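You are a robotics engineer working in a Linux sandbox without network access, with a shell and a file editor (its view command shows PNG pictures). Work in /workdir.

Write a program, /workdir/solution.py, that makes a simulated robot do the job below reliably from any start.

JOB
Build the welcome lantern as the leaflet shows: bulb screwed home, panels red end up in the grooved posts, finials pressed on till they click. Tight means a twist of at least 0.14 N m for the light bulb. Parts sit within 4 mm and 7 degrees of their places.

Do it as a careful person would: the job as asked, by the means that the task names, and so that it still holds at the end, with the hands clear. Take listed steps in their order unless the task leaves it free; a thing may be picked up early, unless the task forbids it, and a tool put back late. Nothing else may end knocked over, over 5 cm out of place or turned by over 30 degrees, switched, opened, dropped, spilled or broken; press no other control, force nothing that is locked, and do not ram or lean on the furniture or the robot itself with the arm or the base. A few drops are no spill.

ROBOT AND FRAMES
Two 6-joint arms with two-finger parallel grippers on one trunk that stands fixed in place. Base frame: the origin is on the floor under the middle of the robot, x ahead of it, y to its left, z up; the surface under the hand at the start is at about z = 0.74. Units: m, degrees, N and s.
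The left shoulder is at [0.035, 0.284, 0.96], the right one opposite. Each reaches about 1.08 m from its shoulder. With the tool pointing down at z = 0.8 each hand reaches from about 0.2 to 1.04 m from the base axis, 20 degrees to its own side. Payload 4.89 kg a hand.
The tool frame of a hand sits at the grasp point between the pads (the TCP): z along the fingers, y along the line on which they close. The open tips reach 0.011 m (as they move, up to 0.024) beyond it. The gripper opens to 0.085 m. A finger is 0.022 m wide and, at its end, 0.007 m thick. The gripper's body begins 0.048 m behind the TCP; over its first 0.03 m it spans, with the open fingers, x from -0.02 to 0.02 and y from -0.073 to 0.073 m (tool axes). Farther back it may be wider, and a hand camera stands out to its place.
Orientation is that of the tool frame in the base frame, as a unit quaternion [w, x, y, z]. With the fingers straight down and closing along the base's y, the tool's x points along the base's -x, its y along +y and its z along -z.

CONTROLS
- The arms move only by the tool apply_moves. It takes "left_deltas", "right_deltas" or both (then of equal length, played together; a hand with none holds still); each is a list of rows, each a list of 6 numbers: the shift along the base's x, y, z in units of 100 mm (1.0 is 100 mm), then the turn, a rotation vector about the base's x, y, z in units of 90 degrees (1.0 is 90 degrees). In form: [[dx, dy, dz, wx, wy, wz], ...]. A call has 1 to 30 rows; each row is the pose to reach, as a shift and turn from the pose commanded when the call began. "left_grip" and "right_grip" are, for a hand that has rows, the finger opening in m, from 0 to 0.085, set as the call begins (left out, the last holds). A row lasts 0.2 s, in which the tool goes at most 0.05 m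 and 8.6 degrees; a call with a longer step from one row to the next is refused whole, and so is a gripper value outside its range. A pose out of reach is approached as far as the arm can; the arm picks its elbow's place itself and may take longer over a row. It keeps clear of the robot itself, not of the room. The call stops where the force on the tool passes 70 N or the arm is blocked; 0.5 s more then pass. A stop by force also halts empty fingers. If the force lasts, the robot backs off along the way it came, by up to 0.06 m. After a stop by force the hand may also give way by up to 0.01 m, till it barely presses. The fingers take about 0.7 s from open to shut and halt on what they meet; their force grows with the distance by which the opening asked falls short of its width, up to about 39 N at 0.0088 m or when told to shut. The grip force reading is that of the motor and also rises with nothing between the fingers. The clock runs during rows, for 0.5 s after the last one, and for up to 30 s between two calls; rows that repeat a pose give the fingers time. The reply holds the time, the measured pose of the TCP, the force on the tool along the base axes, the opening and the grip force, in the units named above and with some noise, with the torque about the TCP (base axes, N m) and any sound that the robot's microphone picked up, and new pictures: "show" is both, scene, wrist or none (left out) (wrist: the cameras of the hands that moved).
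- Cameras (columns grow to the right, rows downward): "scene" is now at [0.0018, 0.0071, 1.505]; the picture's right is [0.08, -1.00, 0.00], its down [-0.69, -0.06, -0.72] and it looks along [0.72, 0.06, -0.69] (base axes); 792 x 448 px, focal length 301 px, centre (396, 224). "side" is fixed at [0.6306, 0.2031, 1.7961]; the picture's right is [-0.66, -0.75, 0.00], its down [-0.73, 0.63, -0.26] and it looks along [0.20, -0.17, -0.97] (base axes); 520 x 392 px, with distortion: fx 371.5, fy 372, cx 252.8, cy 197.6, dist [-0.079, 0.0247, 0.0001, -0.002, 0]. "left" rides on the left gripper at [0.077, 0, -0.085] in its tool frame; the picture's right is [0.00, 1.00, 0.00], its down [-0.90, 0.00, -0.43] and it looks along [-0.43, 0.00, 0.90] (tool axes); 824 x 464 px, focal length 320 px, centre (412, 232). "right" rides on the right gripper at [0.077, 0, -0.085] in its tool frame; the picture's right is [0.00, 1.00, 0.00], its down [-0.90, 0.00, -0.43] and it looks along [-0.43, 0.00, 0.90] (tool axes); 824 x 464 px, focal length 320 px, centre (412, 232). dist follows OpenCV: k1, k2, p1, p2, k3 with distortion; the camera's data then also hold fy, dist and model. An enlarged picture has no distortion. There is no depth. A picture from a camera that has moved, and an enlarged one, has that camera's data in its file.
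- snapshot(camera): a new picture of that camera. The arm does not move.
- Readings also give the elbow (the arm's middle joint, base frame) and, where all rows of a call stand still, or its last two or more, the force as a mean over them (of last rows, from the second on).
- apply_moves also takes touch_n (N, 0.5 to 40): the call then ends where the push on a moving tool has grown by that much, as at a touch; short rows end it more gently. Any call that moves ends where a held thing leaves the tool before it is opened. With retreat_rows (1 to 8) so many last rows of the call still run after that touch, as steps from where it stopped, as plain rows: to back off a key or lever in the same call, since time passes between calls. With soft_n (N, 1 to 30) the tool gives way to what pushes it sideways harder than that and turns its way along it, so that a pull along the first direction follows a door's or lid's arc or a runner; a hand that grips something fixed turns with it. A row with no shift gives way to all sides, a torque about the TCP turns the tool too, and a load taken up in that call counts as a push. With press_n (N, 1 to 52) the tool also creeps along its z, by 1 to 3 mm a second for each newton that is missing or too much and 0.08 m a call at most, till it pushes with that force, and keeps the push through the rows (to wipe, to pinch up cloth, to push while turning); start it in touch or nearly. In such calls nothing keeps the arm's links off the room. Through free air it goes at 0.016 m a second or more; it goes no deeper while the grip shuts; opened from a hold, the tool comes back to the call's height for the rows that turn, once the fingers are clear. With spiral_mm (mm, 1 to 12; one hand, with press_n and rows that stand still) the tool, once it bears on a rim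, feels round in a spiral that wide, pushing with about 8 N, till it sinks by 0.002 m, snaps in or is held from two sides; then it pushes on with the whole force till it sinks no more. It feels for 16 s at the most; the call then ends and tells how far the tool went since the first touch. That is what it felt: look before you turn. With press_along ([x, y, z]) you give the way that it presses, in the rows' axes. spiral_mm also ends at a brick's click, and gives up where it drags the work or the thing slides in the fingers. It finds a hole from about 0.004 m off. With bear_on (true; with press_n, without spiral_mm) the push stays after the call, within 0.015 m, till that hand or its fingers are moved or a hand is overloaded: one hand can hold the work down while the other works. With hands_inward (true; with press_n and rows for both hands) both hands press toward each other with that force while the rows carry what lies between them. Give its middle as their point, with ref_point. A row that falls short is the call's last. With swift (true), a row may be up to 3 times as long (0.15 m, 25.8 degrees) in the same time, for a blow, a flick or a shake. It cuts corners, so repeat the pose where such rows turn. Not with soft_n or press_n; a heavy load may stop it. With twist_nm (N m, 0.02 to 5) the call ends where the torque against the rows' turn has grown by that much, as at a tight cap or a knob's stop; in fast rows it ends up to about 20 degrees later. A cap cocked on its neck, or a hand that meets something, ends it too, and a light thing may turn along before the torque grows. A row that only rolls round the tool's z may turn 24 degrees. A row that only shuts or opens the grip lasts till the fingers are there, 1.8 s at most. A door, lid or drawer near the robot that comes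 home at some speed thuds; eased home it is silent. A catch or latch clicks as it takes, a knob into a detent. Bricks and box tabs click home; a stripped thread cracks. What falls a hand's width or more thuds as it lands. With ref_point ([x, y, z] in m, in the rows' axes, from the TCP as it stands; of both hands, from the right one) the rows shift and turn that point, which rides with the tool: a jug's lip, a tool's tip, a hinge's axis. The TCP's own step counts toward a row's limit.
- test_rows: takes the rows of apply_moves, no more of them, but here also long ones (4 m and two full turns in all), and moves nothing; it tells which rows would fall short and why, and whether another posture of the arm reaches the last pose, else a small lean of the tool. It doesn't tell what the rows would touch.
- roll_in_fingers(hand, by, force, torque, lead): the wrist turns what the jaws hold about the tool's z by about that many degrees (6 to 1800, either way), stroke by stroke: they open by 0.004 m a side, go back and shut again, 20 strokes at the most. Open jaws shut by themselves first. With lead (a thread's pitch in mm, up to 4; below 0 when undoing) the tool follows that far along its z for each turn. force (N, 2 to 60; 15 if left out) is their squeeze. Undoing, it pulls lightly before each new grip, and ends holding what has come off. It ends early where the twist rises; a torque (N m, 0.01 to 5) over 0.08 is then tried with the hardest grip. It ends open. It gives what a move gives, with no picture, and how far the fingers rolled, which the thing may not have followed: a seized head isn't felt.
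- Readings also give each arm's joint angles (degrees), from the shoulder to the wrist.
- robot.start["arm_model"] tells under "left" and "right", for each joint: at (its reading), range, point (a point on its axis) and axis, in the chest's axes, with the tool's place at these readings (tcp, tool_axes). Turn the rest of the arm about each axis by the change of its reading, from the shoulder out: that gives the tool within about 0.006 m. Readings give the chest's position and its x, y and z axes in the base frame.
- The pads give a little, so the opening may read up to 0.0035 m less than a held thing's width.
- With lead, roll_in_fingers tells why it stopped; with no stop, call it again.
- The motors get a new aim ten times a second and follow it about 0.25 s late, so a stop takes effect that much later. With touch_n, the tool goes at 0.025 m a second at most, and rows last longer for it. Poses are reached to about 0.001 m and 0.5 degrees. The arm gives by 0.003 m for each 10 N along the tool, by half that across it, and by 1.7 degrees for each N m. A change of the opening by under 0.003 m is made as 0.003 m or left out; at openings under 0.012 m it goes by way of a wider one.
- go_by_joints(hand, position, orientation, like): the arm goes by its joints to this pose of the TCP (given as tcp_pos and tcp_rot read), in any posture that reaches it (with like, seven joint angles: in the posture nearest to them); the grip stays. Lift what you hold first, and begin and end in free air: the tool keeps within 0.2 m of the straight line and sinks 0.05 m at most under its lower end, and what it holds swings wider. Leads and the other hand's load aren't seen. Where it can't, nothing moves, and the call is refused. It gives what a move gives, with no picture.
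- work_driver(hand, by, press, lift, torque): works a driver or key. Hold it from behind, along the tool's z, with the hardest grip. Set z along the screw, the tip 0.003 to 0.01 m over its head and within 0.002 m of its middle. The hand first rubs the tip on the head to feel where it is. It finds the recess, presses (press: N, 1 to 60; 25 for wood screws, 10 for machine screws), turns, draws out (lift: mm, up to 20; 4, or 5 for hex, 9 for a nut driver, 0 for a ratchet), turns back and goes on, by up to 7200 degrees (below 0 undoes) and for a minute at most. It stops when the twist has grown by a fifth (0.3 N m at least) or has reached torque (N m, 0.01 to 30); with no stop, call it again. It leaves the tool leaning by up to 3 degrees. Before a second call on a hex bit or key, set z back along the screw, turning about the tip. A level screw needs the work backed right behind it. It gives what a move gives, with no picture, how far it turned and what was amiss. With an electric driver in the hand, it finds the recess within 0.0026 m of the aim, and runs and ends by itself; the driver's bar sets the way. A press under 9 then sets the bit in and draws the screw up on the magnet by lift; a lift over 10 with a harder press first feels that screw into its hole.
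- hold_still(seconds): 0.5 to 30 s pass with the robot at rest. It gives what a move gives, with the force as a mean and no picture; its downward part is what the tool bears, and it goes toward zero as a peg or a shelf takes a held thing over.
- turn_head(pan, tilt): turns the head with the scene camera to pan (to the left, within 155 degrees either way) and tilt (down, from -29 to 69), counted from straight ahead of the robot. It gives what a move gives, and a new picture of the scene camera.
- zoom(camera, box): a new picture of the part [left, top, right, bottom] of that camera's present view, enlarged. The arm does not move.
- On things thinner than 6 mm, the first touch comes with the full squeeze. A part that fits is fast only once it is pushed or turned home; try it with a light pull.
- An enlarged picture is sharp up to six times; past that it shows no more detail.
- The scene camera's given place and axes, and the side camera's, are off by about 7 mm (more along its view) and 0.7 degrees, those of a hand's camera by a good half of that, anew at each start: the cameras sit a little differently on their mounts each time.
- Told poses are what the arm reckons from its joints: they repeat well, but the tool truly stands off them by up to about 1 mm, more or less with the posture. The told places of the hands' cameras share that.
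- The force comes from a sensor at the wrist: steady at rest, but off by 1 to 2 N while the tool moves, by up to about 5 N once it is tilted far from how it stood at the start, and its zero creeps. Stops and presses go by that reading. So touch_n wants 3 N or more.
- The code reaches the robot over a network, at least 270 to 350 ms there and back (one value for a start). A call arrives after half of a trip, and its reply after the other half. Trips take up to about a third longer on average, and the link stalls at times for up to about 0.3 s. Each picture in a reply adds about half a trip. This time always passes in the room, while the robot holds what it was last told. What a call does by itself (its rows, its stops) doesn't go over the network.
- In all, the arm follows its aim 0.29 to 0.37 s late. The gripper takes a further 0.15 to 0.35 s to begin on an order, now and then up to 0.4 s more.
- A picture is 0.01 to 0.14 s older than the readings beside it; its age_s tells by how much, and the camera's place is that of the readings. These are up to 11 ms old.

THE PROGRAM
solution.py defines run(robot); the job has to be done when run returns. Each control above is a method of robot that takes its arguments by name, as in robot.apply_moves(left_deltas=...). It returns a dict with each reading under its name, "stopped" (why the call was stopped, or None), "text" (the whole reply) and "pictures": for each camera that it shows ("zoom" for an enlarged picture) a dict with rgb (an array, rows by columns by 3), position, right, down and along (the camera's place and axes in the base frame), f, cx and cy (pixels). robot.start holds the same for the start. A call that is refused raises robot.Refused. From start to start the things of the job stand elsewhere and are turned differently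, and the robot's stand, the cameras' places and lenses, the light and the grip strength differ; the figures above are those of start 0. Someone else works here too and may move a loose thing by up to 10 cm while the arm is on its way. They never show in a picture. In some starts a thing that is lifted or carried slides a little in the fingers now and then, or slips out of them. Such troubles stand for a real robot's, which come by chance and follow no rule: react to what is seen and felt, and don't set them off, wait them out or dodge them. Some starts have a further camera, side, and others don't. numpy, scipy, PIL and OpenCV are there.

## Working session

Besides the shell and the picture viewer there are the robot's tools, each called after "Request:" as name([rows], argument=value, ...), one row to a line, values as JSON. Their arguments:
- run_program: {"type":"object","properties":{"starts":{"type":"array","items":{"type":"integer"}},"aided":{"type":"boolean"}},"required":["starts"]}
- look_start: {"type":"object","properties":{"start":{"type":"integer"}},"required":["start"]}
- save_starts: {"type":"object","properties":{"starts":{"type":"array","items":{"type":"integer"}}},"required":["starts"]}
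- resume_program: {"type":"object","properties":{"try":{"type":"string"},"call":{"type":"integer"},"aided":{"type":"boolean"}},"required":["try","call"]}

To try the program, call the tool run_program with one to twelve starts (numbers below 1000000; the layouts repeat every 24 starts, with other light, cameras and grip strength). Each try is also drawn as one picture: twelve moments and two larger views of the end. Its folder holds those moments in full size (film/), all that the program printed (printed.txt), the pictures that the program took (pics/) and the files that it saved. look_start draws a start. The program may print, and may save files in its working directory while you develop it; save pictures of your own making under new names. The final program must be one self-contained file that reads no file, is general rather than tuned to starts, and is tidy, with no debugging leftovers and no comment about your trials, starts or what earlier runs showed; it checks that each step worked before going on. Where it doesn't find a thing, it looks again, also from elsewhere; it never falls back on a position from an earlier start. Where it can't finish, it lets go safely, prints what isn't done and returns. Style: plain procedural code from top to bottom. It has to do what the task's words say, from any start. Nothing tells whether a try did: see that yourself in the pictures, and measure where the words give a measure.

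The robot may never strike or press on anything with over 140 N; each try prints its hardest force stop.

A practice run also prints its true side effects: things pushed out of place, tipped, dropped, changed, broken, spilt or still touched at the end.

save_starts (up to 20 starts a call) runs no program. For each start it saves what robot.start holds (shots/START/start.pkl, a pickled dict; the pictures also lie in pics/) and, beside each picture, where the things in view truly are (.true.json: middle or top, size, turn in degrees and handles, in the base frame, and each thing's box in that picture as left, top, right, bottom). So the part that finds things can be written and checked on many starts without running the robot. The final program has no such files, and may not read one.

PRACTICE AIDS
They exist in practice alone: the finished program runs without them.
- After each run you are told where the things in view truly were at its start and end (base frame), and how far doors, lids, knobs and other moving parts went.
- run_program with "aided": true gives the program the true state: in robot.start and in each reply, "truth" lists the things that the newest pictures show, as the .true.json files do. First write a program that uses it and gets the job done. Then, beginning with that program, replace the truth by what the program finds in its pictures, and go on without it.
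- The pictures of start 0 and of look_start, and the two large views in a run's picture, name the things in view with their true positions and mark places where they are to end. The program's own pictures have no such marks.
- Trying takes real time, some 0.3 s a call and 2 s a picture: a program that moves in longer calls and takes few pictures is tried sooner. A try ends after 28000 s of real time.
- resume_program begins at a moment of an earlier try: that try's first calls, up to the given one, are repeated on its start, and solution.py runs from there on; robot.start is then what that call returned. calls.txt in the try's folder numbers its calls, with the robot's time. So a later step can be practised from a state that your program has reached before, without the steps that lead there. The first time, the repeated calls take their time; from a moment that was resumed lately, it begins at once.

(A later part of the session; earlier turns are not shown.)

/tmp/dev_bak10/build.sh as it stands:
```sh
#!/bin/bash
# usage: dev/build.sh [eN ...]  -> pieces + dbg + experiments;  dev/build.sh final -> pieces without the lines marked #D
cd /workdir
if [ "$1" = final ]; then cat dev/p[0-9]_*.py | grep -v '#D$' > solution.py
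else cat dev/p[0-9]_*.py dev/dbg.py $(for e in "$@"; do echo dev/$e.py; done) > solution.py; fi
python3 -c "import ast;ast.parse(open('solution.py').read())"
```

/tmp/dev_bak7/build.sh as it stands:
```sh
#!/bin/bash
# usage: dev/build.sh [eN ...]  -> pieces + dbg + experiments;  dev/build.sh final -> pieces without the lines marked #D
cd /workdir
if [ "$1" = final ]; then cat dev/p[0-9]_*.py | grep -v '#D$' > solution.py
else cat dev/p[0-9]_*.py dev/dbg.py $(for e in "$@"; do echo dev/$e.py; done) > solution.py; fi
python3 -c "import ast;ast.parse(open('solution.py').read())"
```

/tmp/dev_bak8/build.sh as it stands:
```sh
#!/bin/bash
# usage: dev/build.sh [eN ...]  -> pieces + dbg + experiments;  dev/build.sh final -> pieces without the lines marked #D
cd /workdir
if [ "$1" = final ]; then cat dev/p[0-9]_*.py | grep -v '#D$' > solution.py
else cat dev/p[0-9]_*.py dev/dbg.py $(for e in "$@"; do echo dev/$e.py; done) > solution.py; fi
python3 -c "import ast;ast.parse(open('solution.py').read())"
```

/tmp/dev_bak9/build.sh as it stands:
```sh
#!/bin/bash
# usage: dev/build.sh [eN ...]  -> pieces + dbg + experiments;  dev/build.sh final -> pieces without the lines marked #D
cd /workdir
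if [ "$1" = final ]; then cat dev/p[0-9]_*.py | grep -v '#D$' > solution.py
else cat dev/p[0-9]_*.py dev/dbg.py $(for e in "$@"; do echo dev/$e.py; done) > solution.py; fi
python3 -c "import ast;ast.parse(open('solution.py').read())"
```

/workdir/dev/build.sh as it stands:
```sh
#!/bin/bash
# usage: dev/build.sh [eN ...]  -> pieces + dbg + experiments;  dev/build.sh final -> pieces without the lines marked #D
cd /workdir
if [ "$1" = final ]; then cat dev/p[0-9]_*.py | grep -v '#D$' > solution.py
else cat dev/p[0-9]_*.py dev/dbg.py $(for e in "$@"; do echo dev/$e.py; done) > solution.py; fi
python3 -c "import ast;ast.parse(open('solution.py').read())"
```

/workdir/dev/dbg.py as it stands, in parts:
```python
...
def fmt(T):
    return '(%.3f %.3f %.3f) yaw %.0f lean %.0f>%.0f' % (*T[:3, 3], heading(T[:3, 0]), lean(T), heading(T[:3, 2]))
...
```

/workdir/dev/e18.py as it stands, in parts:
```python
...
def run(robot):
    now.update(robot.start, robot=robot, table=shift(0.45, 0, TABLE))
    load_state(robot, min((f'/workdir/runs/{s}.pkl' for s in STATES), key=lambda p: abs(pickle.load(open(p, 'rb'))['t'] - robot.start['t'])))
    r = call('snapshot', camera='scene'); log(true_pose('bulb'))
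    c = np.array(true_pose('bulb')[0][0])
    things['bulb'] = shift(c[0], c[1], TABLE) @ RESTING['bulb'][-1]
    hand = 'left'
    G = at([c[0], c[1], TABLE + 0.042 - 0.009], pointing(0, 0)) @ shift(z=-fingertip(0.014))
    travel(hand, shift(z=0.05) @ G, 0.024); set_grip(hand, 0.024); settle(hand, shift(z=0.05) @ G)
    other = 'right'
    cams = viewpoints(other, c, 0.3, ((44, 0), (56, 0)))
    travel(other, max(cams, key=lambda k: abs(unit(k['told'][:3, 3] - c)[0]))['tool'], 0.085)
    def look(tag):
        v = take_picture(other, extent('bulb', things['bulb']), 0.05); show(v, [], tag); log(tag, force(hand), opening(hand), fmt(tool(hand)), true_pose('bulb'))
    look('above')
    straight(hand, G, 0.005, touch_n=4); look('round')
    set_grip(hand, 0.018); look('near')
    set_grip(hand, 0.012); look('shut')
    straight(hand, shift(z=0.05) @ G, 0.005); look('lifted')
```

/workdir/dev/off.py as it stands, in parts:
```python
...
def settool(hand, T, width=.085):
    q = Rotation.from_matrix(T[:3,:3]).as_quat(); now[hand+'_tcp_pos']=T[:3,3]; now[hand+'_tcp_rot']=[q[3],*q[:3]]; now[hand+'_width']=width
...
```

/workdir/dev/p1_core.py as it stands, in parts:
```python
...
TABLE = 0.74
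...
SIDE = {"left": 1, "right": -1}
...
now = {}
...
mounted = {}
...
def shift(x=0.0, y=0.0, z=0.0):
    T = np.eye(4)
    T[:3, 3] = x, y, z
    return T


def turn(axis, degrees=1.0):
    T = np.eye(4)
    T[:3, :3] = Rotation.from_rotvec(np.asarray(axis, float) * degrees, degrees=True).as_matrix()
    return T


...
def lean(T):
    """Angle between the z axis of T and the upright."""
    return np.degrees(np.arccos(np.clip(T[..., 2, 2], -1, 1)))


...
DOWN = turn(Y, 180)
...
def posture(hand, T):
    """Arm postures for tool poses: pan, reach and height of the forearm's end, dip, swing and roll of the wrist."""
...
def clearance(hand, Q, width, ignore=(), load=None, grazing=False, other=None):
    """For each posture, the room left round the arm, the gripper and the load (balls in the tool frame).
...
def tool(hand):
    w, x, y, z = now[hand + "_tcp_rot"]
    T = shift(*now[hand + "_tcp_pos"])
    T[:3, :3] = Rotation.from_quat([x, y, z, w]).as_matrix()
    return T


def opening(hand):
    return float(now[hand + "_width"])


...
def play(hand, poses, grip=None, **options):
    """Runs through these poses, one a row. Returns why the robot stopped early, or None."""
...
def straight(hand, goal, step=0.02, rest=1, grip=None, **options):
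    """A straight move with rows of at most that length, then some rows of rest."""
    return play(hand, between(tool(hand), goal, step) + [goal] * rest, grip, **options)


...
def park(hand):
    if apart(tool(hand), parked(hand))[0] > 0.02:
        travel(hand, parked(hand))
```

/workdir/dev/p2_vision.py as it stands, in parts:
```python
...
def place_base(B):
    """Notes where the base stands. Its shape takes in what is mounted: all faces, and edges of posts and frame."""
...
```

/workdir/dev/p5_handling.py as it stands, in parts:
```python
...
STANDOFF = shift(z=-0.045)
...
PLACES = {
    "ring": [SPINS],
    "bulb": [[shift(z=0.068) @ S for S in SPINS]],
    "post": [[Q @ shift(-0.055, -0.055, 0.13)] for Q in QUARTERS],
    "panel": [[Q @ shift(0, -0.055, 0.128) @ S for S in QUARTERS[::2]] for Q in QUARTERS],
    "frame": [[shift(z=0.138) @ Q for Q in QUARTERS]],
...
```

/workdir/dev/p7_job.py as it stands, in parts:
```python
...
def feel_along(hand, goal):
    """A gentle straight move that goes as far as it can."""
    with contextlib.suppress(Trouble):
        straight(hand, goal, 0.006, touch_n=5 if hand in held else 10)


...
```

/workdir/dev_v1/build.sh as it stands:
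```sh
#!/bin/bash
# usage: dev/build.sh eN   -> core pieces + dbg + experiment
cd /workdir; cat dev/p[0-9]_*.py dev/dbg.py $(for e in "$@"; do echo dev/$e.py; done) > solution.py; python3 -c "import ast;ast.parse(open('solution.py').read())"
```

View /tmp/m.png

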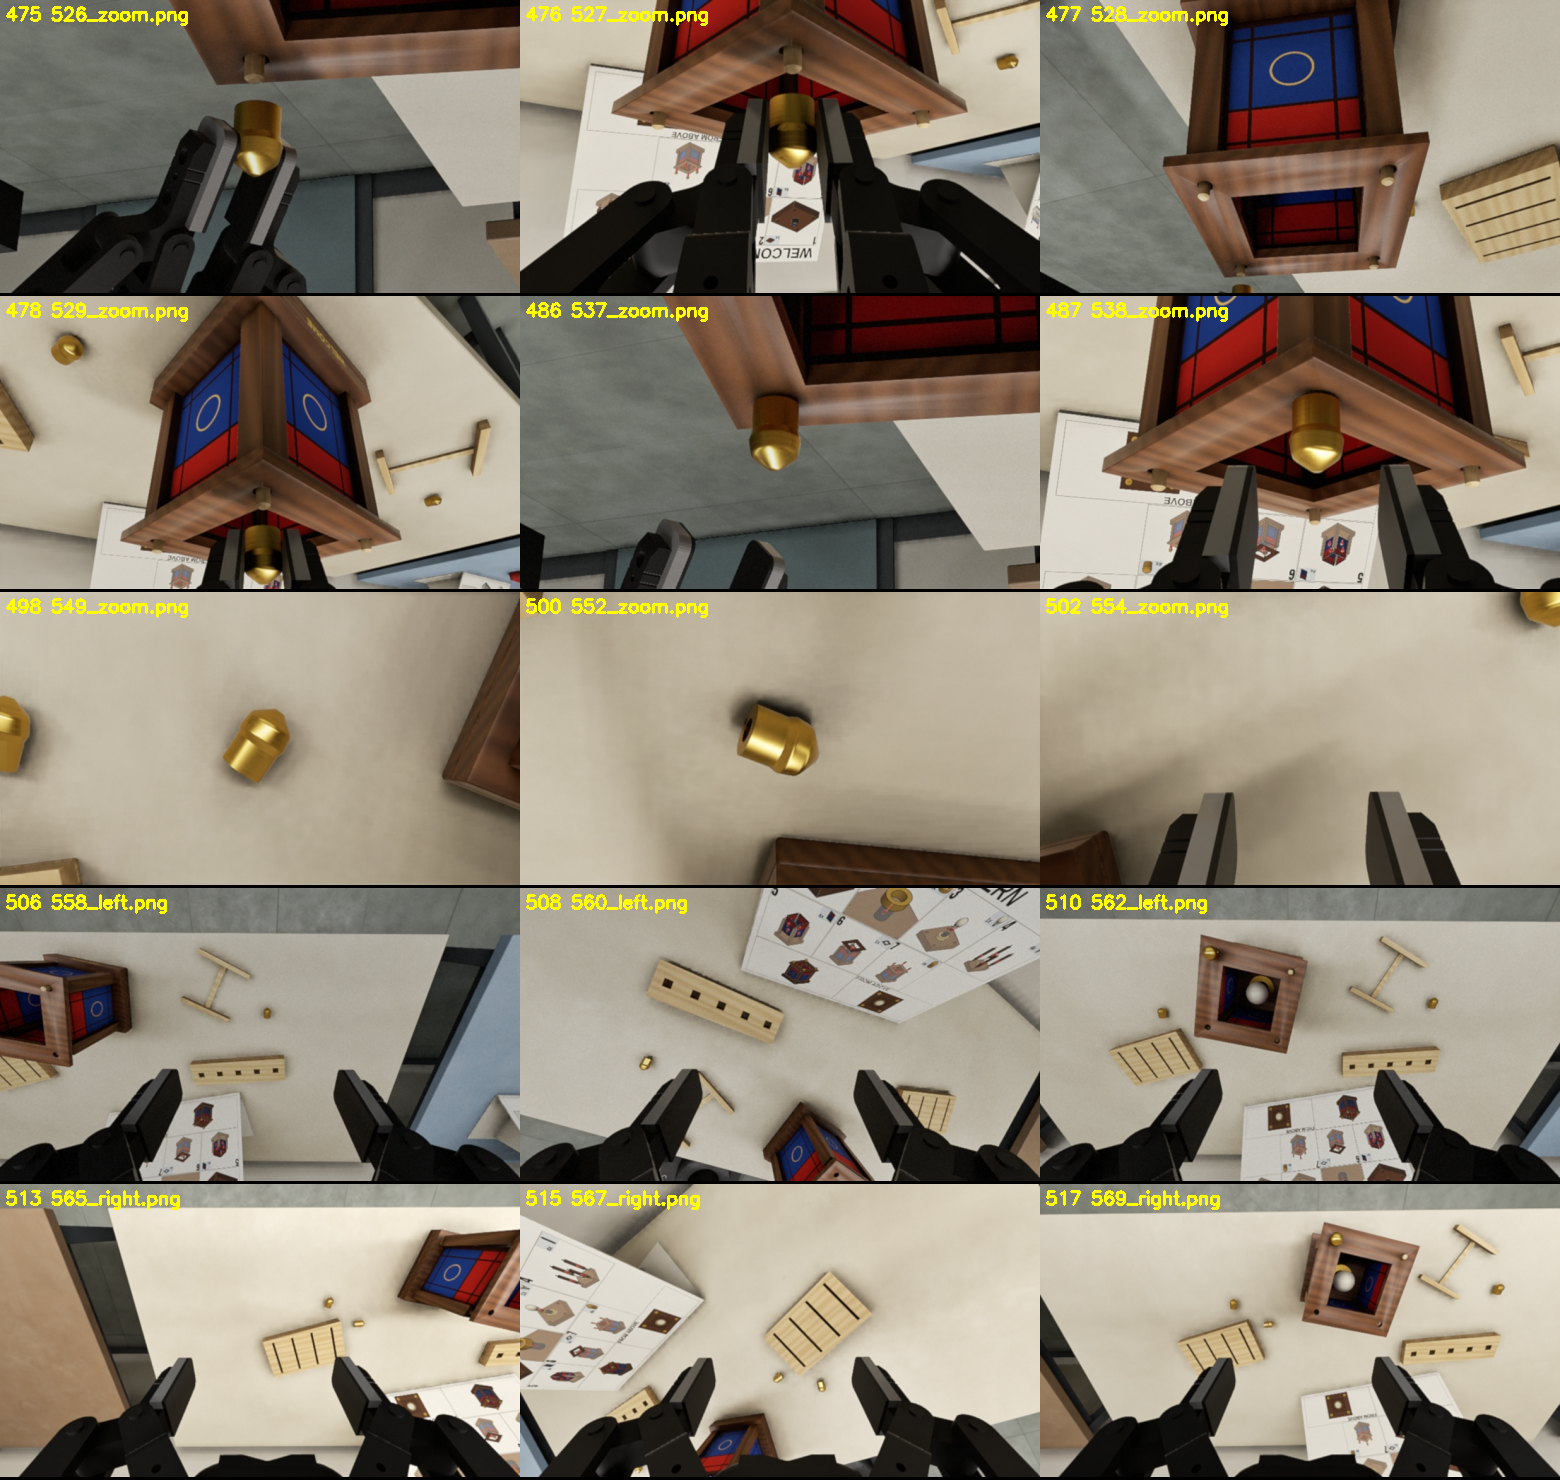

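```bash
cd /workdir && cat dev/dbg.py; sed -n '/^def call/,/^def opening/p' dev/p1_core.py; cat > dev/e22.py <<'E'


def show(tag, hand):
    r = now["robot"].zoom(camera="scene", box=[296, 120, 496, 280])
    print(tag, 't %.1f' % now['t'], tool(hand)[:3, 3].round(4), 'lean %.1f' % lean(tool(hand) @ DOWN), 'F', now[hand + '_force'], 'M', now[hand + '_torque'], 'w', opening(hand), now.get('clicked'))
    print('     ', '; '.join('%s %s %s' % (t['name'].split()[-1], np.round(np.multiply(t['centre'], 1000), 1).tolist(), t.get('tilt')) for t in r.get('truth', []) if t['name'].split()[-1] in ('post', 'frame', 'finial') and t['centre'][2] > .8))


def run(robot):
    now.update(robot.start, robot=robot, table=shift(0.45, 0, TABLE))
    hand = min(SIDE, key=opening)
    show('start ' + hand, hand)
    G = tool(hand)
    print(G.round(3))
    for push in (12, 20, 28):
        s = play(hand, [tool(hand)] * 4, press_n=push, press_along=[0, 0, -1])
        print(s, [l for l in now['text'].split('\n') if 'heard' in l or 'press' in l])
        show(push, hand)
    straight(hand, shift(z=0.03) @ G, 0.006)
    show('up', hand)
E
dev/build.sh e22
```

```text
# ---- development only
import pickle, time
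def log(*a):
    with open('log.txt', 'a') as f: print(*a, file=f)
def rep(h, tag=''):
    log(tag, 't', now['t'], 'pos', now[h + '_tcp_pos'], 'F', now[h + '_force'], 'T', now[h + '_torque'], 'w', now[h + '_width'], 'gf', now[h + '_grip_force'], [l for l in now['text'].split('\n') if not l.startswith(('left_', 'right_', 't:', 'chest', 'head', 'left joints', 'right joints'))])
def truth(name):
    return [(t['centre'], t['yaw'], t['tilt']) for t in now.get('truth', []) if name in t['name']]
def begin(robot):
    now['robot'] = robot; now.update(robot.start)
def keep(name, reply):
    for k, p in reply['pictures'].items():
        q = dict(p); q['rgb'] = cv2.imencode('.png', p['rgb'])[1]
        pickle.dump(dict(q, truth=reply.get('truth')), open(f'{name}_{k}.pkl', 'wb'))
def overlay(view, items):
    im = np.clip(view['rgb'][..., ::-1], 0, 255).astype(np.uint8).copy()
    for name, T in items:
        pts, _ = outline(view, name, T)
        for u in project(view, apply(T, pts)):
            cv2.circle(im, tuple(int(a) for a in np.round((u - 0.5) * 16)), 18, (0, 255, 0), -1, cv2.LINE_AA, 4)
    return im
def fmt(T):
    return '(%.3f %.3f %.3f) yaw %.0f lean %.0f>%.0f' % (*T[:3, 3], heading(T[:3, 0]), lean(T), heading(T[:3, 2]))
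def keepview(view, tag):
    now['nv'] = now.get('nv', 0) + 1
    v = {k: x for k, x in view.items() if k not in ('tone', 'rgb') and isinstance(k, str)}
    v['jpg'] = cv2.imencode('.png', view['rgb'].astype(np.uint8))[1]; v['truth'] = now.get('truth'); v['held'] = dict(held)
    pickle.dump(v, open('v%03d_%s.pkl' % (now['nv'], tag.replace(' ', '')), 'wb'))
def show(view, items, tag):
    keepview(view, tag)
    cv2.imwrite('o%03d_%s.jpg' % (now['nv'], tag.replace(' ', '')), overlay(view, items))
def scene(P, k=6):
    c = now['scam']; d = np.array(P) - c['position']; z = d @ c['along']
    u, v = 396 + c['f'] * (d @ c['right']) / z, 224 + c['f'] * (d @ c['down']) / z
    call('zoom', camera='scene', box=[float(a) for a in (u - 396 / k, v - 224 / k, u + 396 / k, v + 224 / k)])
K0 = {'left': [0, -.0013, .003, -.0033, -.0019, -.0039], 'right': [-.0002, -.00302, -.00622, .00132, .00065, .00348]}
def cal0():
    for h, k in K0.items(): mount_error[h] = nudge(np.r_[k[:3], -np.degrees(k[3:])])
def nearest_truth(name, T, views=None):
    c = [t for t in (sum((v.get('truth') or [] for v in views), []) if views else now.get('truth') or []) if t['name'].endswith(kind_of(name))]
    if not c: return ''
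    m = apply(T, {'post': (0, 0, -.064), 'bulb': (0, 0, -.0145), 'base': (0, 0, -.002)}.get(kind_of(name), BULK[kind_of(name)][0][0]))
    t = min(c, key=lambda t: np.linalg.norm(np.array(t['centre']) - m))
    return 'err %s yaw %s tilt %s' % (((m - t['centre']) * 1000).round().astype(int), int(t['yaw']), t['tilt'])
def note(tag, hand, view, items, share):
    view = dict(view, around=dict(view['around'], **dict(items)))
    show(view, items, tag)
    log('%3d t%4.0f' % (now['nv'], now['t']), tag, hand, fmt(items[0][1]) if items else '', 'share %.2f' % share, nearest_truth(*items[0]) if items else '')
RESUME = None
def save_state(tag):
    pickle.dump(dict(things=things, mounted=mounted, held=held, mount_error=mount_error, done=done, t=now['t'],
                     now={k: now[k] for k in ('table', 'table top', 'turn', 'taken from', 'held width', 't grip', 'base was') if k in now}), open(f'state_{tag}.pkl', 'wb'))
def load_state(robot, path):
    begin(robot); s = pickle.load(open(path, 'rb'))
    for k in ('things', 'mounted', 'held', 'mount_error'): globals()[k].update(s[k])
    now.update(s['now']); done.update(s['done']); place_base(things['base'])
_call, _come_clear = call, come_clear
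def call(control, **a):
    reply = _call(control, **a); now['ncall'] = now.get('ncall', 0) + 1; return reply
def come_clear():
    _come_clear(); call('hold_still', seconds=0.5); save_state(now['ncall']); log('STATE', now['ncall'], now['t'])
def true_pose(kind):
    return [(np.round(t['centre'], 4).tolist(), t['yaw'], t['tilt']) for t in now.get('truth', []) if t['name'].endswith(kind)]
def force(hand):
    return np.array(now[hand + "_force"], float)
def call(control, **arguments):
    """Uses one of the robot's controls and keeps its readings."""
    try:
        reply = getattr(now["robot"], control)(**arguments)
    except now["robot"].Refused as refusal:
        raise Trouble(f"{control} was refused: {refusal}") from refusal
    now.update(reply)
    now["clicked"] = now.get("clicked") or any(word in reply["text"] for word in ("heard: snap", "heard: click"))
    if 'heard' in reply['text'] or reply['stopped'] and 'as much as was asked' not in reply['stopped']: log('      >', control, now['t'], reply['stopped'], [l for l in reply['text'].split('\n') if 'heard' in l]) #D
    if 'out of reach' in reply['text']: log(fmt(tool('left') @ DOWN), fmt(tool('right') @ DOWN), '      >', [l[:200] for l in reply['text'].split('\n') if 'out of reach' in l]) #D
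    return reply


def tool(hand):
    w, x, y, z = now[hand + "_tcp_rot"]
    T = shift(*now[hand + "_tcp_pos"])
    T[:3, :3] = Rotation.from_quat([x, y, z, w]).as_matrix()
    return T


def opening(hand):
```

Request:
resume_program(try="057_start224", call=491, aided=true)

```text
start 224: the program ran to its end; ended at 1321 s after 9 calls; force stops 0; side effects: none; picture: runs/058_start224/film.png
truly, at the start (base frame, m): lantern base middle [0.874, 0.068, 0.768], turned -100.0 degrees; brass ring middle [0.845, -0.128, 0.747], turned -66.0 degrees; grooved post middle [0.908, 0.422, 0.828], turned -85.0 degrees; silk panel middle [0.888, -0.232, 0.809], turned 17.0 degrees; grooved post middle [0.912, 0.372, 0.828], turned 5.0 degrees; silk panel middle [0.902, -0.28, 0.809], turned 17.0 degrees; grooved post middle [0.916, 0.323, 0.828], turned -85.0 degrees; silk panel middle [0.917, -0.328, 0.809], turned 17.0 degrees; grooved post middle [0.921, 0.273, 0.828], turned 95.0 degrees; silk panel middle [0.929, -0.371, 0.809], turned 17.0 degrees; top frame middle [0.692, 0.278, 0.758], turned -117.0 degrees; light bulb middle [0.679, 0.105, 0.756], turned 20.0 degrees; brass finial middle [0.766, -0.159, 0.749], turned -25.0 degrees; brass finial middle [0.646, -0.041, 0.749], turned 47.0 degrees; brass finial middle [0.778, -0.253, 0.749], turned -12.0 degrees; brass finial middle [0.788, -0.406, 0.749], turned -74.0 degrees
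truly, at the end (base frame, m): lantern base middle [0.709, 0.0, 0.768], turned -101.0 degrees; brass ring middle [0.71, 0.0, 0.777], turned -43.0 degrees; grooved post middle [0.645, -0.043, 0.836], turned -11.0 degrees; silk panel middle [0.698, -0.054, 0.834], turned -11.0 degrees; grooved post middle [0.666, 0.064, 0.836], turned -101.0 degrees; silk panel middle [0.763, -0.011, 0.834], turned 78.0 degrees; grooved post middle [0.773, 0.042, 0.836], turned 168.0 degrees; silk panel middle [0.655, 0.011, 0.834], turned 78.0 degrees; grooved post middle [0.752, -0.065, 0.836], turned 79.0 degrees; silk panel middle [0.72, 0.052, 0.834], turned -11.0 degrees; top frame middle [0.709, -0.001, 0.904], turned -101.0 degrees; light bulb middle [0.709, 0.0, 0.815], turned -172.0 degrees; brass finial middle [0.766, -0.159, 0.749], turned -25.0 degrees; brass finial middle [0.749, 0.397, 0.749], turned -68.0 degrees; brass finial middle [0.778, -0.253, 0.749], turned -12.0 degrees; brass finial middle [0.645, -0.043, 0.921], turned -148.0 degrees
start left t 1310.5 [ 0.6446 -0.0435  0.9585] lean 0.2 F [0.4, -0.1, 1.3] M [0.06, 0.11, 0.01] w 0.0 None
      post [645.0, -43.0, 836.0] 0; post [666.0, 64.0, 836.0] 0; post [773.0, 42.0, 836.0] 0; post [752.0, -65.0, 836.0] 0; frame [709.0, -1.0, 904.0] 0; finial [645.0, -43.0, 922.0] 0
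[[-0.865  0.502  0.004  0.645]
 [ 0.502  0.865 -0.001 -0.044]
 [-0.004  0.001 -1.     0.958]
 [ 0.     0.     0.     1.   ]]
None []
12 t 1312.9 [ 0.6448 -0.0442  0.9582] lean 0.6 F [-0.1, 0.7, 11.3] M [0.06, 0.07, 0.0] w 0.0 False
      post [645.0, -43.0, 836.0] 0; post [666.0, 64.0, 836.0] 0; post [773.0, 42.0, 836.0] 0; post [752.0, -65.0, 836.0] 0; frame [709.0, -1.0, 904.0] 0; finial [645.0, -44.0, 922.0] 0
None []
20 t 1315.3 [ 0.6456 -0.0439  0.9582] lean 0.7 F [0.0, 0.5, 19.0] M [0.07, 0.12, 0.0] w 0.0 False
      post [645.0, -43.0, 836.0] 0; post [666.0, 64.0, 836.0] 0; post [773.0, 42.0, 836.0] 0; post [752.0, -65.0, 836.0] 0; frame [709.0, -1.0, 904.0] 0; finial [645.0, -43.0, 922.0] 2
None ['heard: snap']
28 t 1317.6 [ 0.646  -0.0437  0.9571] lean 0.9 F [-0.7, 1.2, 26.7] M [0.1, 0.07, 0.01] w 0.0 True
      post [645.0, -44.0, 836.0] 0; post [666.0, 64.0, 836.0] 0; post [774.0, 42.0, 836.0] 0; post [752.0, -65.0, 836.0] 0; frame [710.0, -1.0, 904.0] 0; finial [646.0, -44.0, 921.0] 3
up t 1320.6 [ 0.6436 -0.0435  0.9739] lean 0.5 F [0.1, 0.1, -0.2] M [0.04, 0.07, -0.03] w 0.0 True
      post [645.0, -43.0, 836.0] 0; post [666.0, 64.0, 836.0] 0; post [773.0, 42.0, 836.0] 0; post [752.0, -65.0, 836.0] 0; frame [709.0, -1.0, 904.0] 0; finial [645.0, -43.0, 921.0] 0
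```

```bash
cd /workdir && python3 - <<'E'
s=open('dev/e22.py').read()
s=s[:s.index('    G = tool(hand)')].replace("hand = min(SIDE, key=opening)","hand = 'left'")
open('dev/e23.py','w').write(s)
E
dev/build.sh e23
```

```text
(no output)
```

Request:
resume_program(try="057_start224", call=495, aided=true)

```text
start 224: the program ran to its end; ended at 1319 s after 1 calls; force stops 0; side effects: none; picture: runs/059_start224/film.png
truly, at the start (base frame, m): lantern base middle [0.874, 0.068, 0.768], turned -100.0 degrees; brass ring middle [0.845, -0.128, 0.747], turned -66.0 degrees; grooved post middle [0.908, 0.422, 0.828], turned -85.0 degrees; silk panel middle [0.888, -0.232, 0.809], turned 17.0 degrees; grooved post middle [0.912, 0.372, 0.828], turned 5.0 degrees; silk panel middle [0.902, -0.28, 0.809], turned 17.0 degrees; grooved post middle [0.916, 0.323, 0.828], turned -85.0 degrees; silk panel middle [0.917, -0.328, 0.809], turned 17.0 degrees; grooved post middle [0.921, 0.273, 0.828], turned 95.0 degrees; silk panel middle [0.929, -0.371, 0.809], turned 17.0 degrees; top frame middle [0.692, 0.278, 0.758], turned -117.0 degrees; light bulb middle [0.679, 0.105, 0.756], turned 20.0 degrees; brass finial middle [0.766, -0.159, 0.749], turned -25.0 degrees; brass finial middle [0.646, -0.041, 0.749], turned 47.0 degrees; brass finial middle [0.778, -0.253, 0.749], turned -12.0 degrees; brass finial middle [0.788, -0.406, 0.749], turned -74.0 degrees
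truly, at the end (base frame, m): lantern base middle [0.709, 0.0, 0.768], turned -101.0 degrees; brass ring middle [0.71, 0.0, 0.777], turned -43.0 degrees; grooved post middle [0.645, -0.043, 0.836], turned -11.0 degrees; silk panel middle [0.698, -0.054, 0.834], turned -11.0 degrees; grooved post middle [0.666, 0.064, 0.836], turned -101.0 degrees; silk panel middle [0.763, -0.011, 0.834], turned 78.0 degrees; grooved post middle [0.774, 0.042, 0.836], turned 168.0 degrees; silk panel middle [0.655, 0.011, 0.834], turned 78.0 degrees; grooved post middle [0.752, -0.065, 0.836], turned 79.0 degrees; silk panel middle [0.72, 0.052, 0.834], turned -11.0 degrees; top frame middle [0.709, -0.001, 0.904], turned -101.0 degrees; light bulb middle [0.709, 0.0, 0.815], turned -172.0 degrees; brass finial middle [0.766, -0.159, 0.749], turned -25.0 degrees; brass finial middle [0.749, 0.397, 0.749], turned -68.0 degrees; brass finial middle [0.778, -0.253, 0.749], turned -12.0 degrees; brass finial middle [0.645, -0.043, 0.921], turned -148.0 degrees
start left t 1318.5 [ 0.6431 -0.0426  0.9717] lean 0.5 F [0.5, 0.1, -0.3] M [0.02, 0.11, -0.03] w 0.0 None
      post [645.0, -43.0, 836.0] 0; post [666.0, 64.0, 836.0] 0; post [774.0, 42.0, 836.0] 0; post [752.0, -65.0, 836.0] 0; frame [709.0, -1.0, 904.0] 0; finial [645.0, -43.0, 921.0] 0
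```

```bash
cd /workdir && sed -n 1,50p dev/p1_core.py; sed -n '/^def pointing/,/^BULK/p' dev/p1_core.py; sed -n '/^def inland/,/^def call/p' dev/p1_core.py; grep -n "def place_base" -A14 dev/p*.py
```

```text
"""Builds the welcome lantern: ring, bulb, posts, panels, top frame, finials.

Poses are 4 x 4 matrices in the base frame; lengths are in metres, angles in degrees.
"""
import collections
import contextlib
import functools
import itertools

import cv2
import numpy as np
from scipy.optimize import least_squares
from scipy.spatial.distance import cdist
from scipy.spatial.transform import Rotation

TABLE = 0.74
X, Y, Z = np.eye(3)
SIDE = {"left": 1, "right": -1}
OTHER = {"left": "right", "right": "left"}

# Arm: upper arm, forearm, sideways offset of the wrist, wrist link, wrist to TCP.
UPPER_ARM, FOREARM, WRIST_OFFSET, WRIST_LINK, TOOL = 0.425, 0.392, 0.134, 0.1, 0.242
ARM_SPAN = 0.808
# The radius round the robot's middle that the arms keep out of.
TRUNK = 0.185

# What is known at the moment: the robot, its newest readings, the things and what the hands hold.
now = {}
things = {}
mounted = {}
held = {}
# What went before: (name, pose) where a part was not found, tool poses at which a grip failed,
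# postures that the robot would not take, and the steps tried and done.
doubted = []
bad_grips = []
barred = []
tries = collections.Counter()
done = set()


class Trouble(Exception):
    """A step did not work out."""


class InTheWay(Trouble):
    """The robot held an arm back from the other one."""


# ---------------------------------------------------------------- poses

def pointing(yaw=0.0, tilt=0.0):
    """Fingers down, then leaning by tilt toward the heading yaw; with tilt > 0 the camera is on the low side."""
    return turn(Z, yaw) @ turn(Y, -tilt) @ DOWN


# ---------------------------------------------------------------- arm model

def shoulder(hand):
    return np.array([0.06, 0.42 * SIDE[hand], 0.96])


def posture(hand, T):
    """Arm postures for tool poses: pan, reach and height of the forearm's end, dip, swing and roll of the wrist."""
    T = np.reshape(T, (-1, 4, 4))
    if not len(T):
        return np.zeros((0, 6))
    wrist = T[:, :3, 3] - TOOL * T[:, :3, 2] - shoulder(hand)
    radius = np.maximum(np.hypot(wrist[:, 0], wrist[:, 1]), WRIST_OFFSET)
    pan = np.arctan2(wrist[:, 1], wrist[:, 0]) + SIDE[hand] * np.arcsin(WRIST_OFFSET / radius)
    M = Rotation.from_euler("z", -pan[:, None]).as_matrix() @ T[:, :3, :3] @ DOWN[:3, :3]
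    dip = np.arctan2(M[:, 0, 2], M[:, 2, 2])
    swing = np.arcsin(np.clip(-M[:, 1, 2], -1, 1))
    roll = np.arctan2(M[:, 1, 0], M[:, 1, 1])
    reach = np.sqrt(radius ** 2 - WRIST_OFFSET ** 2) - WRIST_LINK * np.cos(dip)
    return np.stack([pan, reach, wrist[:, 2] + WRIST_LINK * np.sin(dip), dip, swing, roll], 1)


def wrist_bend(Q):
    """The angle of the wrist's first joint, which ends at 273 degrees."""
    stretch = np.clip(np.hypot(Q[:, 1], Q[:, 2]), 0.1, ARM_SPAN)
    at_end = np.arccos((stretch ** 2 + FOREARM ** 2 - UPPER_ARM ** 2) / (2 * stretch * FOREARM))
    return 90 + np.degrees(at_end - np.arctan2(Q[:, 2], Q[:, 1]) - Q[:, 3])


def within_reach(Q, span=ARM_SPAN):
    stretch = np.hypot(Q[:, 1], Q[:, 2])
    dip, swing, roll = np.degrees(Q[:, 3:]).T
    allowed = np.all([(abs(Q - q) > (0.1, 0.05, 0.05, 0.15, 0.1, 0.3)).any(1) for q in barred], 0)
    return ((stretch < span) & (Q[:, 1] > 0.2) & (dip > -100) & (dip < 70) & (abs(swing) < 66) & (abs(roll) < 168)
            & (wrist_bend(Q) < 268) & allowed)


def arm_links(hand, Q):
    """Tool poses for postures, and points along the forearm and the wrist."""
    pan, reach, height, dip = Q[:, 0:1], Q[:, 1:2], Q[:, 2:3], Q[:, 3:4]
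    out = np.cos(pan) * X + np.sin(pan) * Y
    inward = SIDE[hand] * (np.sin(pan) * X - np.cos(pan) * Y)
    stretch = np.minimum(np.hypot(reach, height), UPPER_ARM + FOREARM)
    raised = np.arctan2(height, reach) + np.arccos(
        np.clip((stretch ** 2 + UPPER_ARM ** 2 - FOREARM ** 2) / (2 * stretch * UPPER_ARM), -1, 1))
    elbow = shoulder(hand) + UPPER_ARM * (np.cos(raised) * out + np.sin(raised) * Z)
    end = shoulder(hand) + reach * out + height * Z
    bend = end + WRIST_OFFSET * inward
    wrist = bend + WRIST_LINK * (np.cos(dip) * out - np.sin(dip) * Z)
    T = np.tile(np.eye(4), (len(Q), 1, 1))
    T[:, :3, :3] = (Rotation.from_euler("z", pan) * Rotation.from_euler("YXZ", Q[:, 3:])).as_matrix() @ DOWN[:3, :3]
    T[:, :3, 3] = wrist + TOOL * T[:, :3, 2]
    points = [elbow + (end - elbow) * k for k in (0.2, 0.4, 0.6, 0.8, 1)]
    return T, np.stack(points + [(end + bend) / 2, bend, 1.2 * bend - 0.2 * wrist, wrist], 1)


def fingertip(width):
    """How far the fingers reach beyond the TCP at this opening."""
    return np.sqrt(0.0575 ** 2 - (width / 2 - 0.0055) ** 2) - 0.033


@functools.cache
def gripper_balls(width):
    """The gripper and its camera as balls (x, y, z, radius) in the tool frame."""
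    tip, y = fingertip(width), width / 2
    half = [(0.0075, y + 0.0035, tip - d, 0.0035) for d in (0.006, 0.013, 0.02, 0.027, 0.034)]
    half += [(0.003, y + 0.0035, tip - 0.0035, 0.0035), (0.01, y + 0.001, tip - 0.001, 0.0014),
             (0.01, y + 0.006, tip - 0.001, 0.0014), (0.002, y + 0.007, tip - 0.018, 0.006),
             (0.002, y + 0.008, tip - 0.03, 0.007), (0.007, y + 0.008, tip - 0.044, 0.012),
             (0.006, y + 0.023, tip - 0.051, 0.009), (0.004, y / 2 + 0.037, -0.055, 0.014),
             (0.002, y / 4 + 0.043, -0.075, 0.018), (0, 0.015, -0.068, 0.02)]
    balls = [(a * x, b * y, z, r) for x, y, z, r in half for a in (-1, 1) for b in (-1, 1)]
    balls += [(0, 0, z, 0.042) for z in (-0.108, -0.14, -0.17, -0.2)] + [(0, 0, -0.26, 0.05)]
    return np.array(balls + [(0.081, 0, -0.095, 0.027), (0.058, 0, -0.12, 0.02)])


# ---------------------------------------------------------------- the things' bulk

# Boxes (middle, half size) in each kind's own frame. Origins: base and frame, middle of the top face;
# ring and finial, middle of the underside; bulb, middle of the globe; post and panel, middle of the top
# of the body; racks, spacer and leaflet, on the table. The z axis is the one that points up in the lantern.
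BULK = {
def inland(points):
    """How far points are behind the table's front edge."""
    return apply(inv(now["table"]), points)[..., 0]


def distance_to_table(points):
    return np.maximum(points[..., 2] - TABLE, -inland(points))


def parked(hand):
    return at((0.42, 0.58 * SIDE[hand], 1.1), pointing())


def arm_balls(hand, T, width=0.085):
    """The whole arm as balls in the base frame, with its tool at T."""
    balls, links = gripper_balls(width), arm_links(hand, posture(hand, T))[1][0]
    return np.vstack([np.c_[apply(T, balls[:, :3]), balls[:, 3]], np.c_[links, np.full(len(links), 0.06)]])


def clearance(hand, Q, width, ignore=(), load=None, grazing=False, other=None):
    """For each posture, the room left round the arm, the gripper and the load (balls in the tool frame).

    With grazing, fingers and load may come close to the table. The other arm counts where it is now, or with
    its tool at the pose given.
    """
    if not len(Q):
        return np.zeros(0)
    T, links = arm_links(hand, Q)
    balls = gripper_balls(width) if load is None else np.vstack([gripper_balls(width), load])
    centres = np.concatenate([placed(T, balls[:, :3]), links], 1)
    radii = np.r_[balls[:, 3], np.full(links.shape[1], 0.07)]
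    stout = radii > 0.011
    room = np.min([distance_to_things(centres, ignore) - radii,
                   np.hypot(centres[..., 0], centres[..., 1]) - TRUNK - radii,
                   (distance_to_table(centres) - radii) * np.where(grazing & ~stout, 6, 1)], (0, 2))
    arm = arm_balls(OTHER[hand], tool(OTHER[hand]) if other is None else other)
    arm = arm[arm[:, 3] > 0.011]
    gaps = (cdist(centres[:, stout].reshape(-1, 3), arm[:, :3]) - arm[:, 3]).min(1).reshape(len(Q), -1) - radii[stout]
    return np.minimum(room, gaps.min(1) - 0.05)


# ---------------------------------------------------------------- moving

def call(control, **arguments):
dev/p2_vision.py:72:def place_base(B):
dev/p2_vision.py-73-    """Notes where the base stands. Its shape takes in what is mounted: all faces, and edges of posts and frame."""
dev/p2_vision.py-74-    things["base"] = now["base was"] = B
dev/p2_vision.py-75-    things.update({name: B @ T for name, (_, T) in mounted.items()})
dev/p2_vision.py-76-    parts = [(kind_of(name), SHAPES[kind_of(name)], T) for name, (_, T) in mounted.items()]
dev/p2_vision.py-77-    edges = [np.concatenate([apply(T, part["edges"][:, :2]), part["edges"][:, 2:] @ T[:3, :3].T], 1)
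dev/p2_vision.py-78-             for kind, part, T in parts if kind in ("post", "frame")]
dev/p2_vision.py-79-    SHAPES["base"] = {"faces": np.vstack([BARE_BASE["faces"]] + [apply(T, part["faces"]) for _, part, T in parts]),
dev/p2_vision.py-80-                      "normals": np.vstack([BARE_BASE["normals"]] + [part["normals"] @ T[:3, :3].T for _, part, T in parts]),
dev/p2_vision.py-81-                      "edges": np.vstack([BARE_BASE["edges"]] + edges)}
dev/p2_vision.py-82-
dev/p2_vision.py-83-
dev/p2_vision.py-84-# ---------------------------------------------------------------- pictures
dev/p2_vision.py-85-
dev/p2_vision.py-86-HAND_CAMERA = at((0.077, 0, -0.085), turn(Y, -25.47) @ turn(Z, 90))
```

```bash
cd /workdir && cat > dev/t60.py <<'E'
exec(open('/workdir/dev/off.py').read())
now['table']=shift(.58,0,TABLE)
B=shift(.709,0,.77)@turn(Z,-101)
for k in range(4):
    mounted[f'post {k+1}']=(k,PLACES['post'][k][0]); mounted[f'panel {k+1}']=(k,PLACES['panel'][k][0])
mounted['frame']=(0,PLACES['frame'][0][0])
k=min(range(4),key=lambda k:np.linalg.norm((B@PLACES['finial'][k][0])[:2,3]-(.645,-.043))); mounted['finial 1']=(k,PLACES['finial'][k][0])
place_base(B)
T=np.array([[-0.865,0.502,0.004,0.6431],[0.502,0.865,-0.001,-0.0426],[-0.004,0.001,-1,0.9717],[0,0,0,1]]); T[:3,:3]=Rotation.from_matrix(T[:3,:3]).as_matrix()
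settool('left',T,0)
def play(hand,poses,grip=None,**o):
    for P in poses: print(P[:3,3].round(3), fmt(P@DOWN)[-24:], clearance(hand,posture(hand,P),opening(hand)).round(3))
    settool(hand,poses[-1],opening(hand))
park('left')
E
python3 dev/t60.py
```

```text
[ 0.646 -0.032  0.973] .973) yaw -30 lean 0>166 [0.017]
[ 0.651 -0.012  0.976] .976) yaw -29 lean 0>167 [0.025]
[0.659 0.022 0.981] .981) yaw -28 lean 0>170 [0.048]
[0.664 0.057 0.986] .986) yaw -27 lean 0>173 [0.043]
[0.668 0.091 0.991] .991) yaw -26 lean 0>176 [0.051]
[0.669 0.126 0.996] .996) yaw -24 lean 0>179 [0.071]
[0.669 0.16  1.001] 001) yaw -23 lean 0>-178 [0.096]
[0.667 0.195 1.007] 007) yaw -22 lean 0>-175 [0.124]
[0.663 0.229 1.012] 012) yaw -21 lean 0>-172 [0.155]
[0.656 0.263 1.018] 018) yaw -19 lean 0>-169 [0.187]
[0.648 0.297 1.024] 024) yaw -18 lean 0>-166 [0.219]
[0.638 0.33  1.03 ] 030) yaw -17 lean 0>-163 [0.233]
[0.625 0.362 1.036] 036) yaw -15 lean 0>-159 [0.231]
[0.61  0.393 1.042] 042) yaw -14 lean 0>-156 [0.228]
[0.593 0.423 1.048] 048) yaw -12 lean 0>-152 [0.224]
[0.574 0.452 1.055] 055) yaw -11 lean 0>-148 [0.217]
[0.553 0.479 1.062] .062) yaw -9 lean 0>-145 [0.209]
[0.53  0.504 1.069] .069) yaw -7 lean 0>-141 [0.199]
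[0.504 0.527 1.076] .076) yaw -6 lean 0>-136 [0.187]
[0.477 0.548 1.084] .084) yaw -4 lean 0>-132 [0.172]
[0.448 0.566 1.092] .092) yaw -2 lean 0>-128 [0.155]
[0.43  0.576 1.097] .097) yaw -1 lean 0>-125 [0.143]
[0.42 0.58 1.1 ]  1.100) yaw 0 lean 0>180 [0.137]
[0.42 0.58 1.1 ]  1.100) yaw 0 lean 0>180 [0.137]
```

```bash
cd /workdir && cat runs/057_start224/pics/554_zoom.json; python3 - <<'E'
s=open('dev/e23.py').read().replace("hand = 'left'","hand = 'right'")
s+='''    print(tool(hand).round(4).tolist())
    feel_along(hand, shift(z=0.01) @ tool(hand) @ STANDOFF)
    show('back', hand)
'''
open('dev/e23.py','w').write(s)
E
dev/build.sh e23
```

```text
{"position": [0.7782, -0.1655, 0.9183], "right": [-0.419, -0.9079, -0.0007], "down": [-0.9067, 0.4184, 0.0536], "along": [-0.0483, 0.0231, -0.9985], "f": 854.2, "cx": 400.1, "cy": 249.3, "age_s": 0.031}
```

Request:
resume_program(try="057_start224", call=502, aided=true)

```text
start 224: the program ran to its end; ended at 1346 s after 3 calls; force stops 0; side effects: wl top is still touched; picture: runs/060_start224/film.png
truly, at the start (base frame, m): lantern base middle [0.874, 0.068, 0.768], turned -100.0 degrees; brass ring middle [0.845, -0.128, 0.747], turned -66.0 degrees; grooved post middle [0.908, 0.422, 0.828], turned -85.0 degrees; silk panel middle [0.888, -0.232, 0.809], turned 17.0 degrees; grooved post middle [0.912, 0.372, 0.828], turned 5.0 degrees; silk panel middle [0.902, -0.28, 0.809], turned 17.0 degrees; grooved post middle [0.916, 0.323, 0.828], turned -85.0 degrees; silk panel middle [0.917, -0.328, 0.809], turned 17.0 degrees; grooved post middle [0.921, 0.273, 0.828], turned 95.0 degrees; silk panel middle [0.929, -0.371, 0.809], turned 17.0 degrees; top frame middle [0.692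, 0.278, 0.758], turned -117.0 degrees; light bulb middle [0.679, 0.105, 0.756], turned 20.0 degrees; brass finial middle [0.766, -0.159, 0.749], turned -25.0 degrees; brass finial middle [0.646, -0.041, 0.749], turned 47.0 degrees; brass finial middle [0.778, -0.253, 0.749], turned -12.0 degrees; brass finial middle [0.788, -0.406, 0.749], turned -74.0 degrees
truly, at the end (base frame, m): lantern base middle [0.709, 0.0, 0.768], turned -101.0 degrees; brass ring middle [0.71, 0.0, 0.777], turned -43.0 degrees; grooved post middle [0.638, -0.034, 0.85], turned -13.0 degrees; silk panel middle [0.697, -0.048, 0.849], turned -12.0 degrees; grooved post middle [0.662, 0.072, 0.837], turned -101.0 degrees; silk panel middle [0.761, -0.007, 0.837], turned 80.0 degrees; grooved post middle [0.771, 0.048, 0.837], turned 169.0 degrees; silk panel middle [0.651, 0.019, 0.84], turned 78.0 degrees; grooved post middle [0.751, -0.061, 0.841], turned 79.0 degrees; silk panel middle [0.718, 0.06, 0.837], turned -12.0 degrees; top frame middle [0.699, 0.015, 0.918], turned -104.0 degrees; light bulb middle [0.709, 0.0, 0.815], turned -172.0 degrees; brass finial middle [0.835, -0.168, 0.749], turned 14.0 degrees; brass finial middle [0.749, 0.397, 0.749], turned -68.0 degrees; brass finial middle [0.778, -0.253, 0.749], turned -12.0 degrees; brass finial middle [0.632, -0.024, 0.934], turned -150.0 degrees
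start right t 1341.6 [ 0.7421 -0.149   0.811 ] lean 22.4 F [0.7, -0.2, 0.3] M [0.01, 0.08, -0.02] w 0.0329 None
      post [645.0, -43.0, 836.0] 0; post [666.0, 64.0, 836.0] 0; post [774.0, 42.0, 836.0] 0; post [752.0, -65.0, 836.0] 0; frame [709.0, -1.0, 904.0] 0; finial [645.0, -43.0, 921.0] 0
[[0.8388, -0.4202, 0.3463, 0.7421], [-0.3883, -0.9074, -0.1606, -0.149], [0.3817, 0.0003, -0.9243, 0.811], [0.0, 0.0, 0.0, 1.0]]
back t 1345.7 [ 0.7264 -0.1422  0.8621] lean 22.4 F [1.4, -1.4, -1.2] M [0.01, 0.15, -0.04] w 0.0329 False
      post [638.0, -34.0, 850.0] 8; post [662.0, 72.0, 837.0] 7; post [771.0, 48.0, 837.0] 5; post [751.0, -61.0, 841.0] 4; frame [699.0, 15.0, 918.0] 10; finial [632.0, -24.0, 934.0] 8
```

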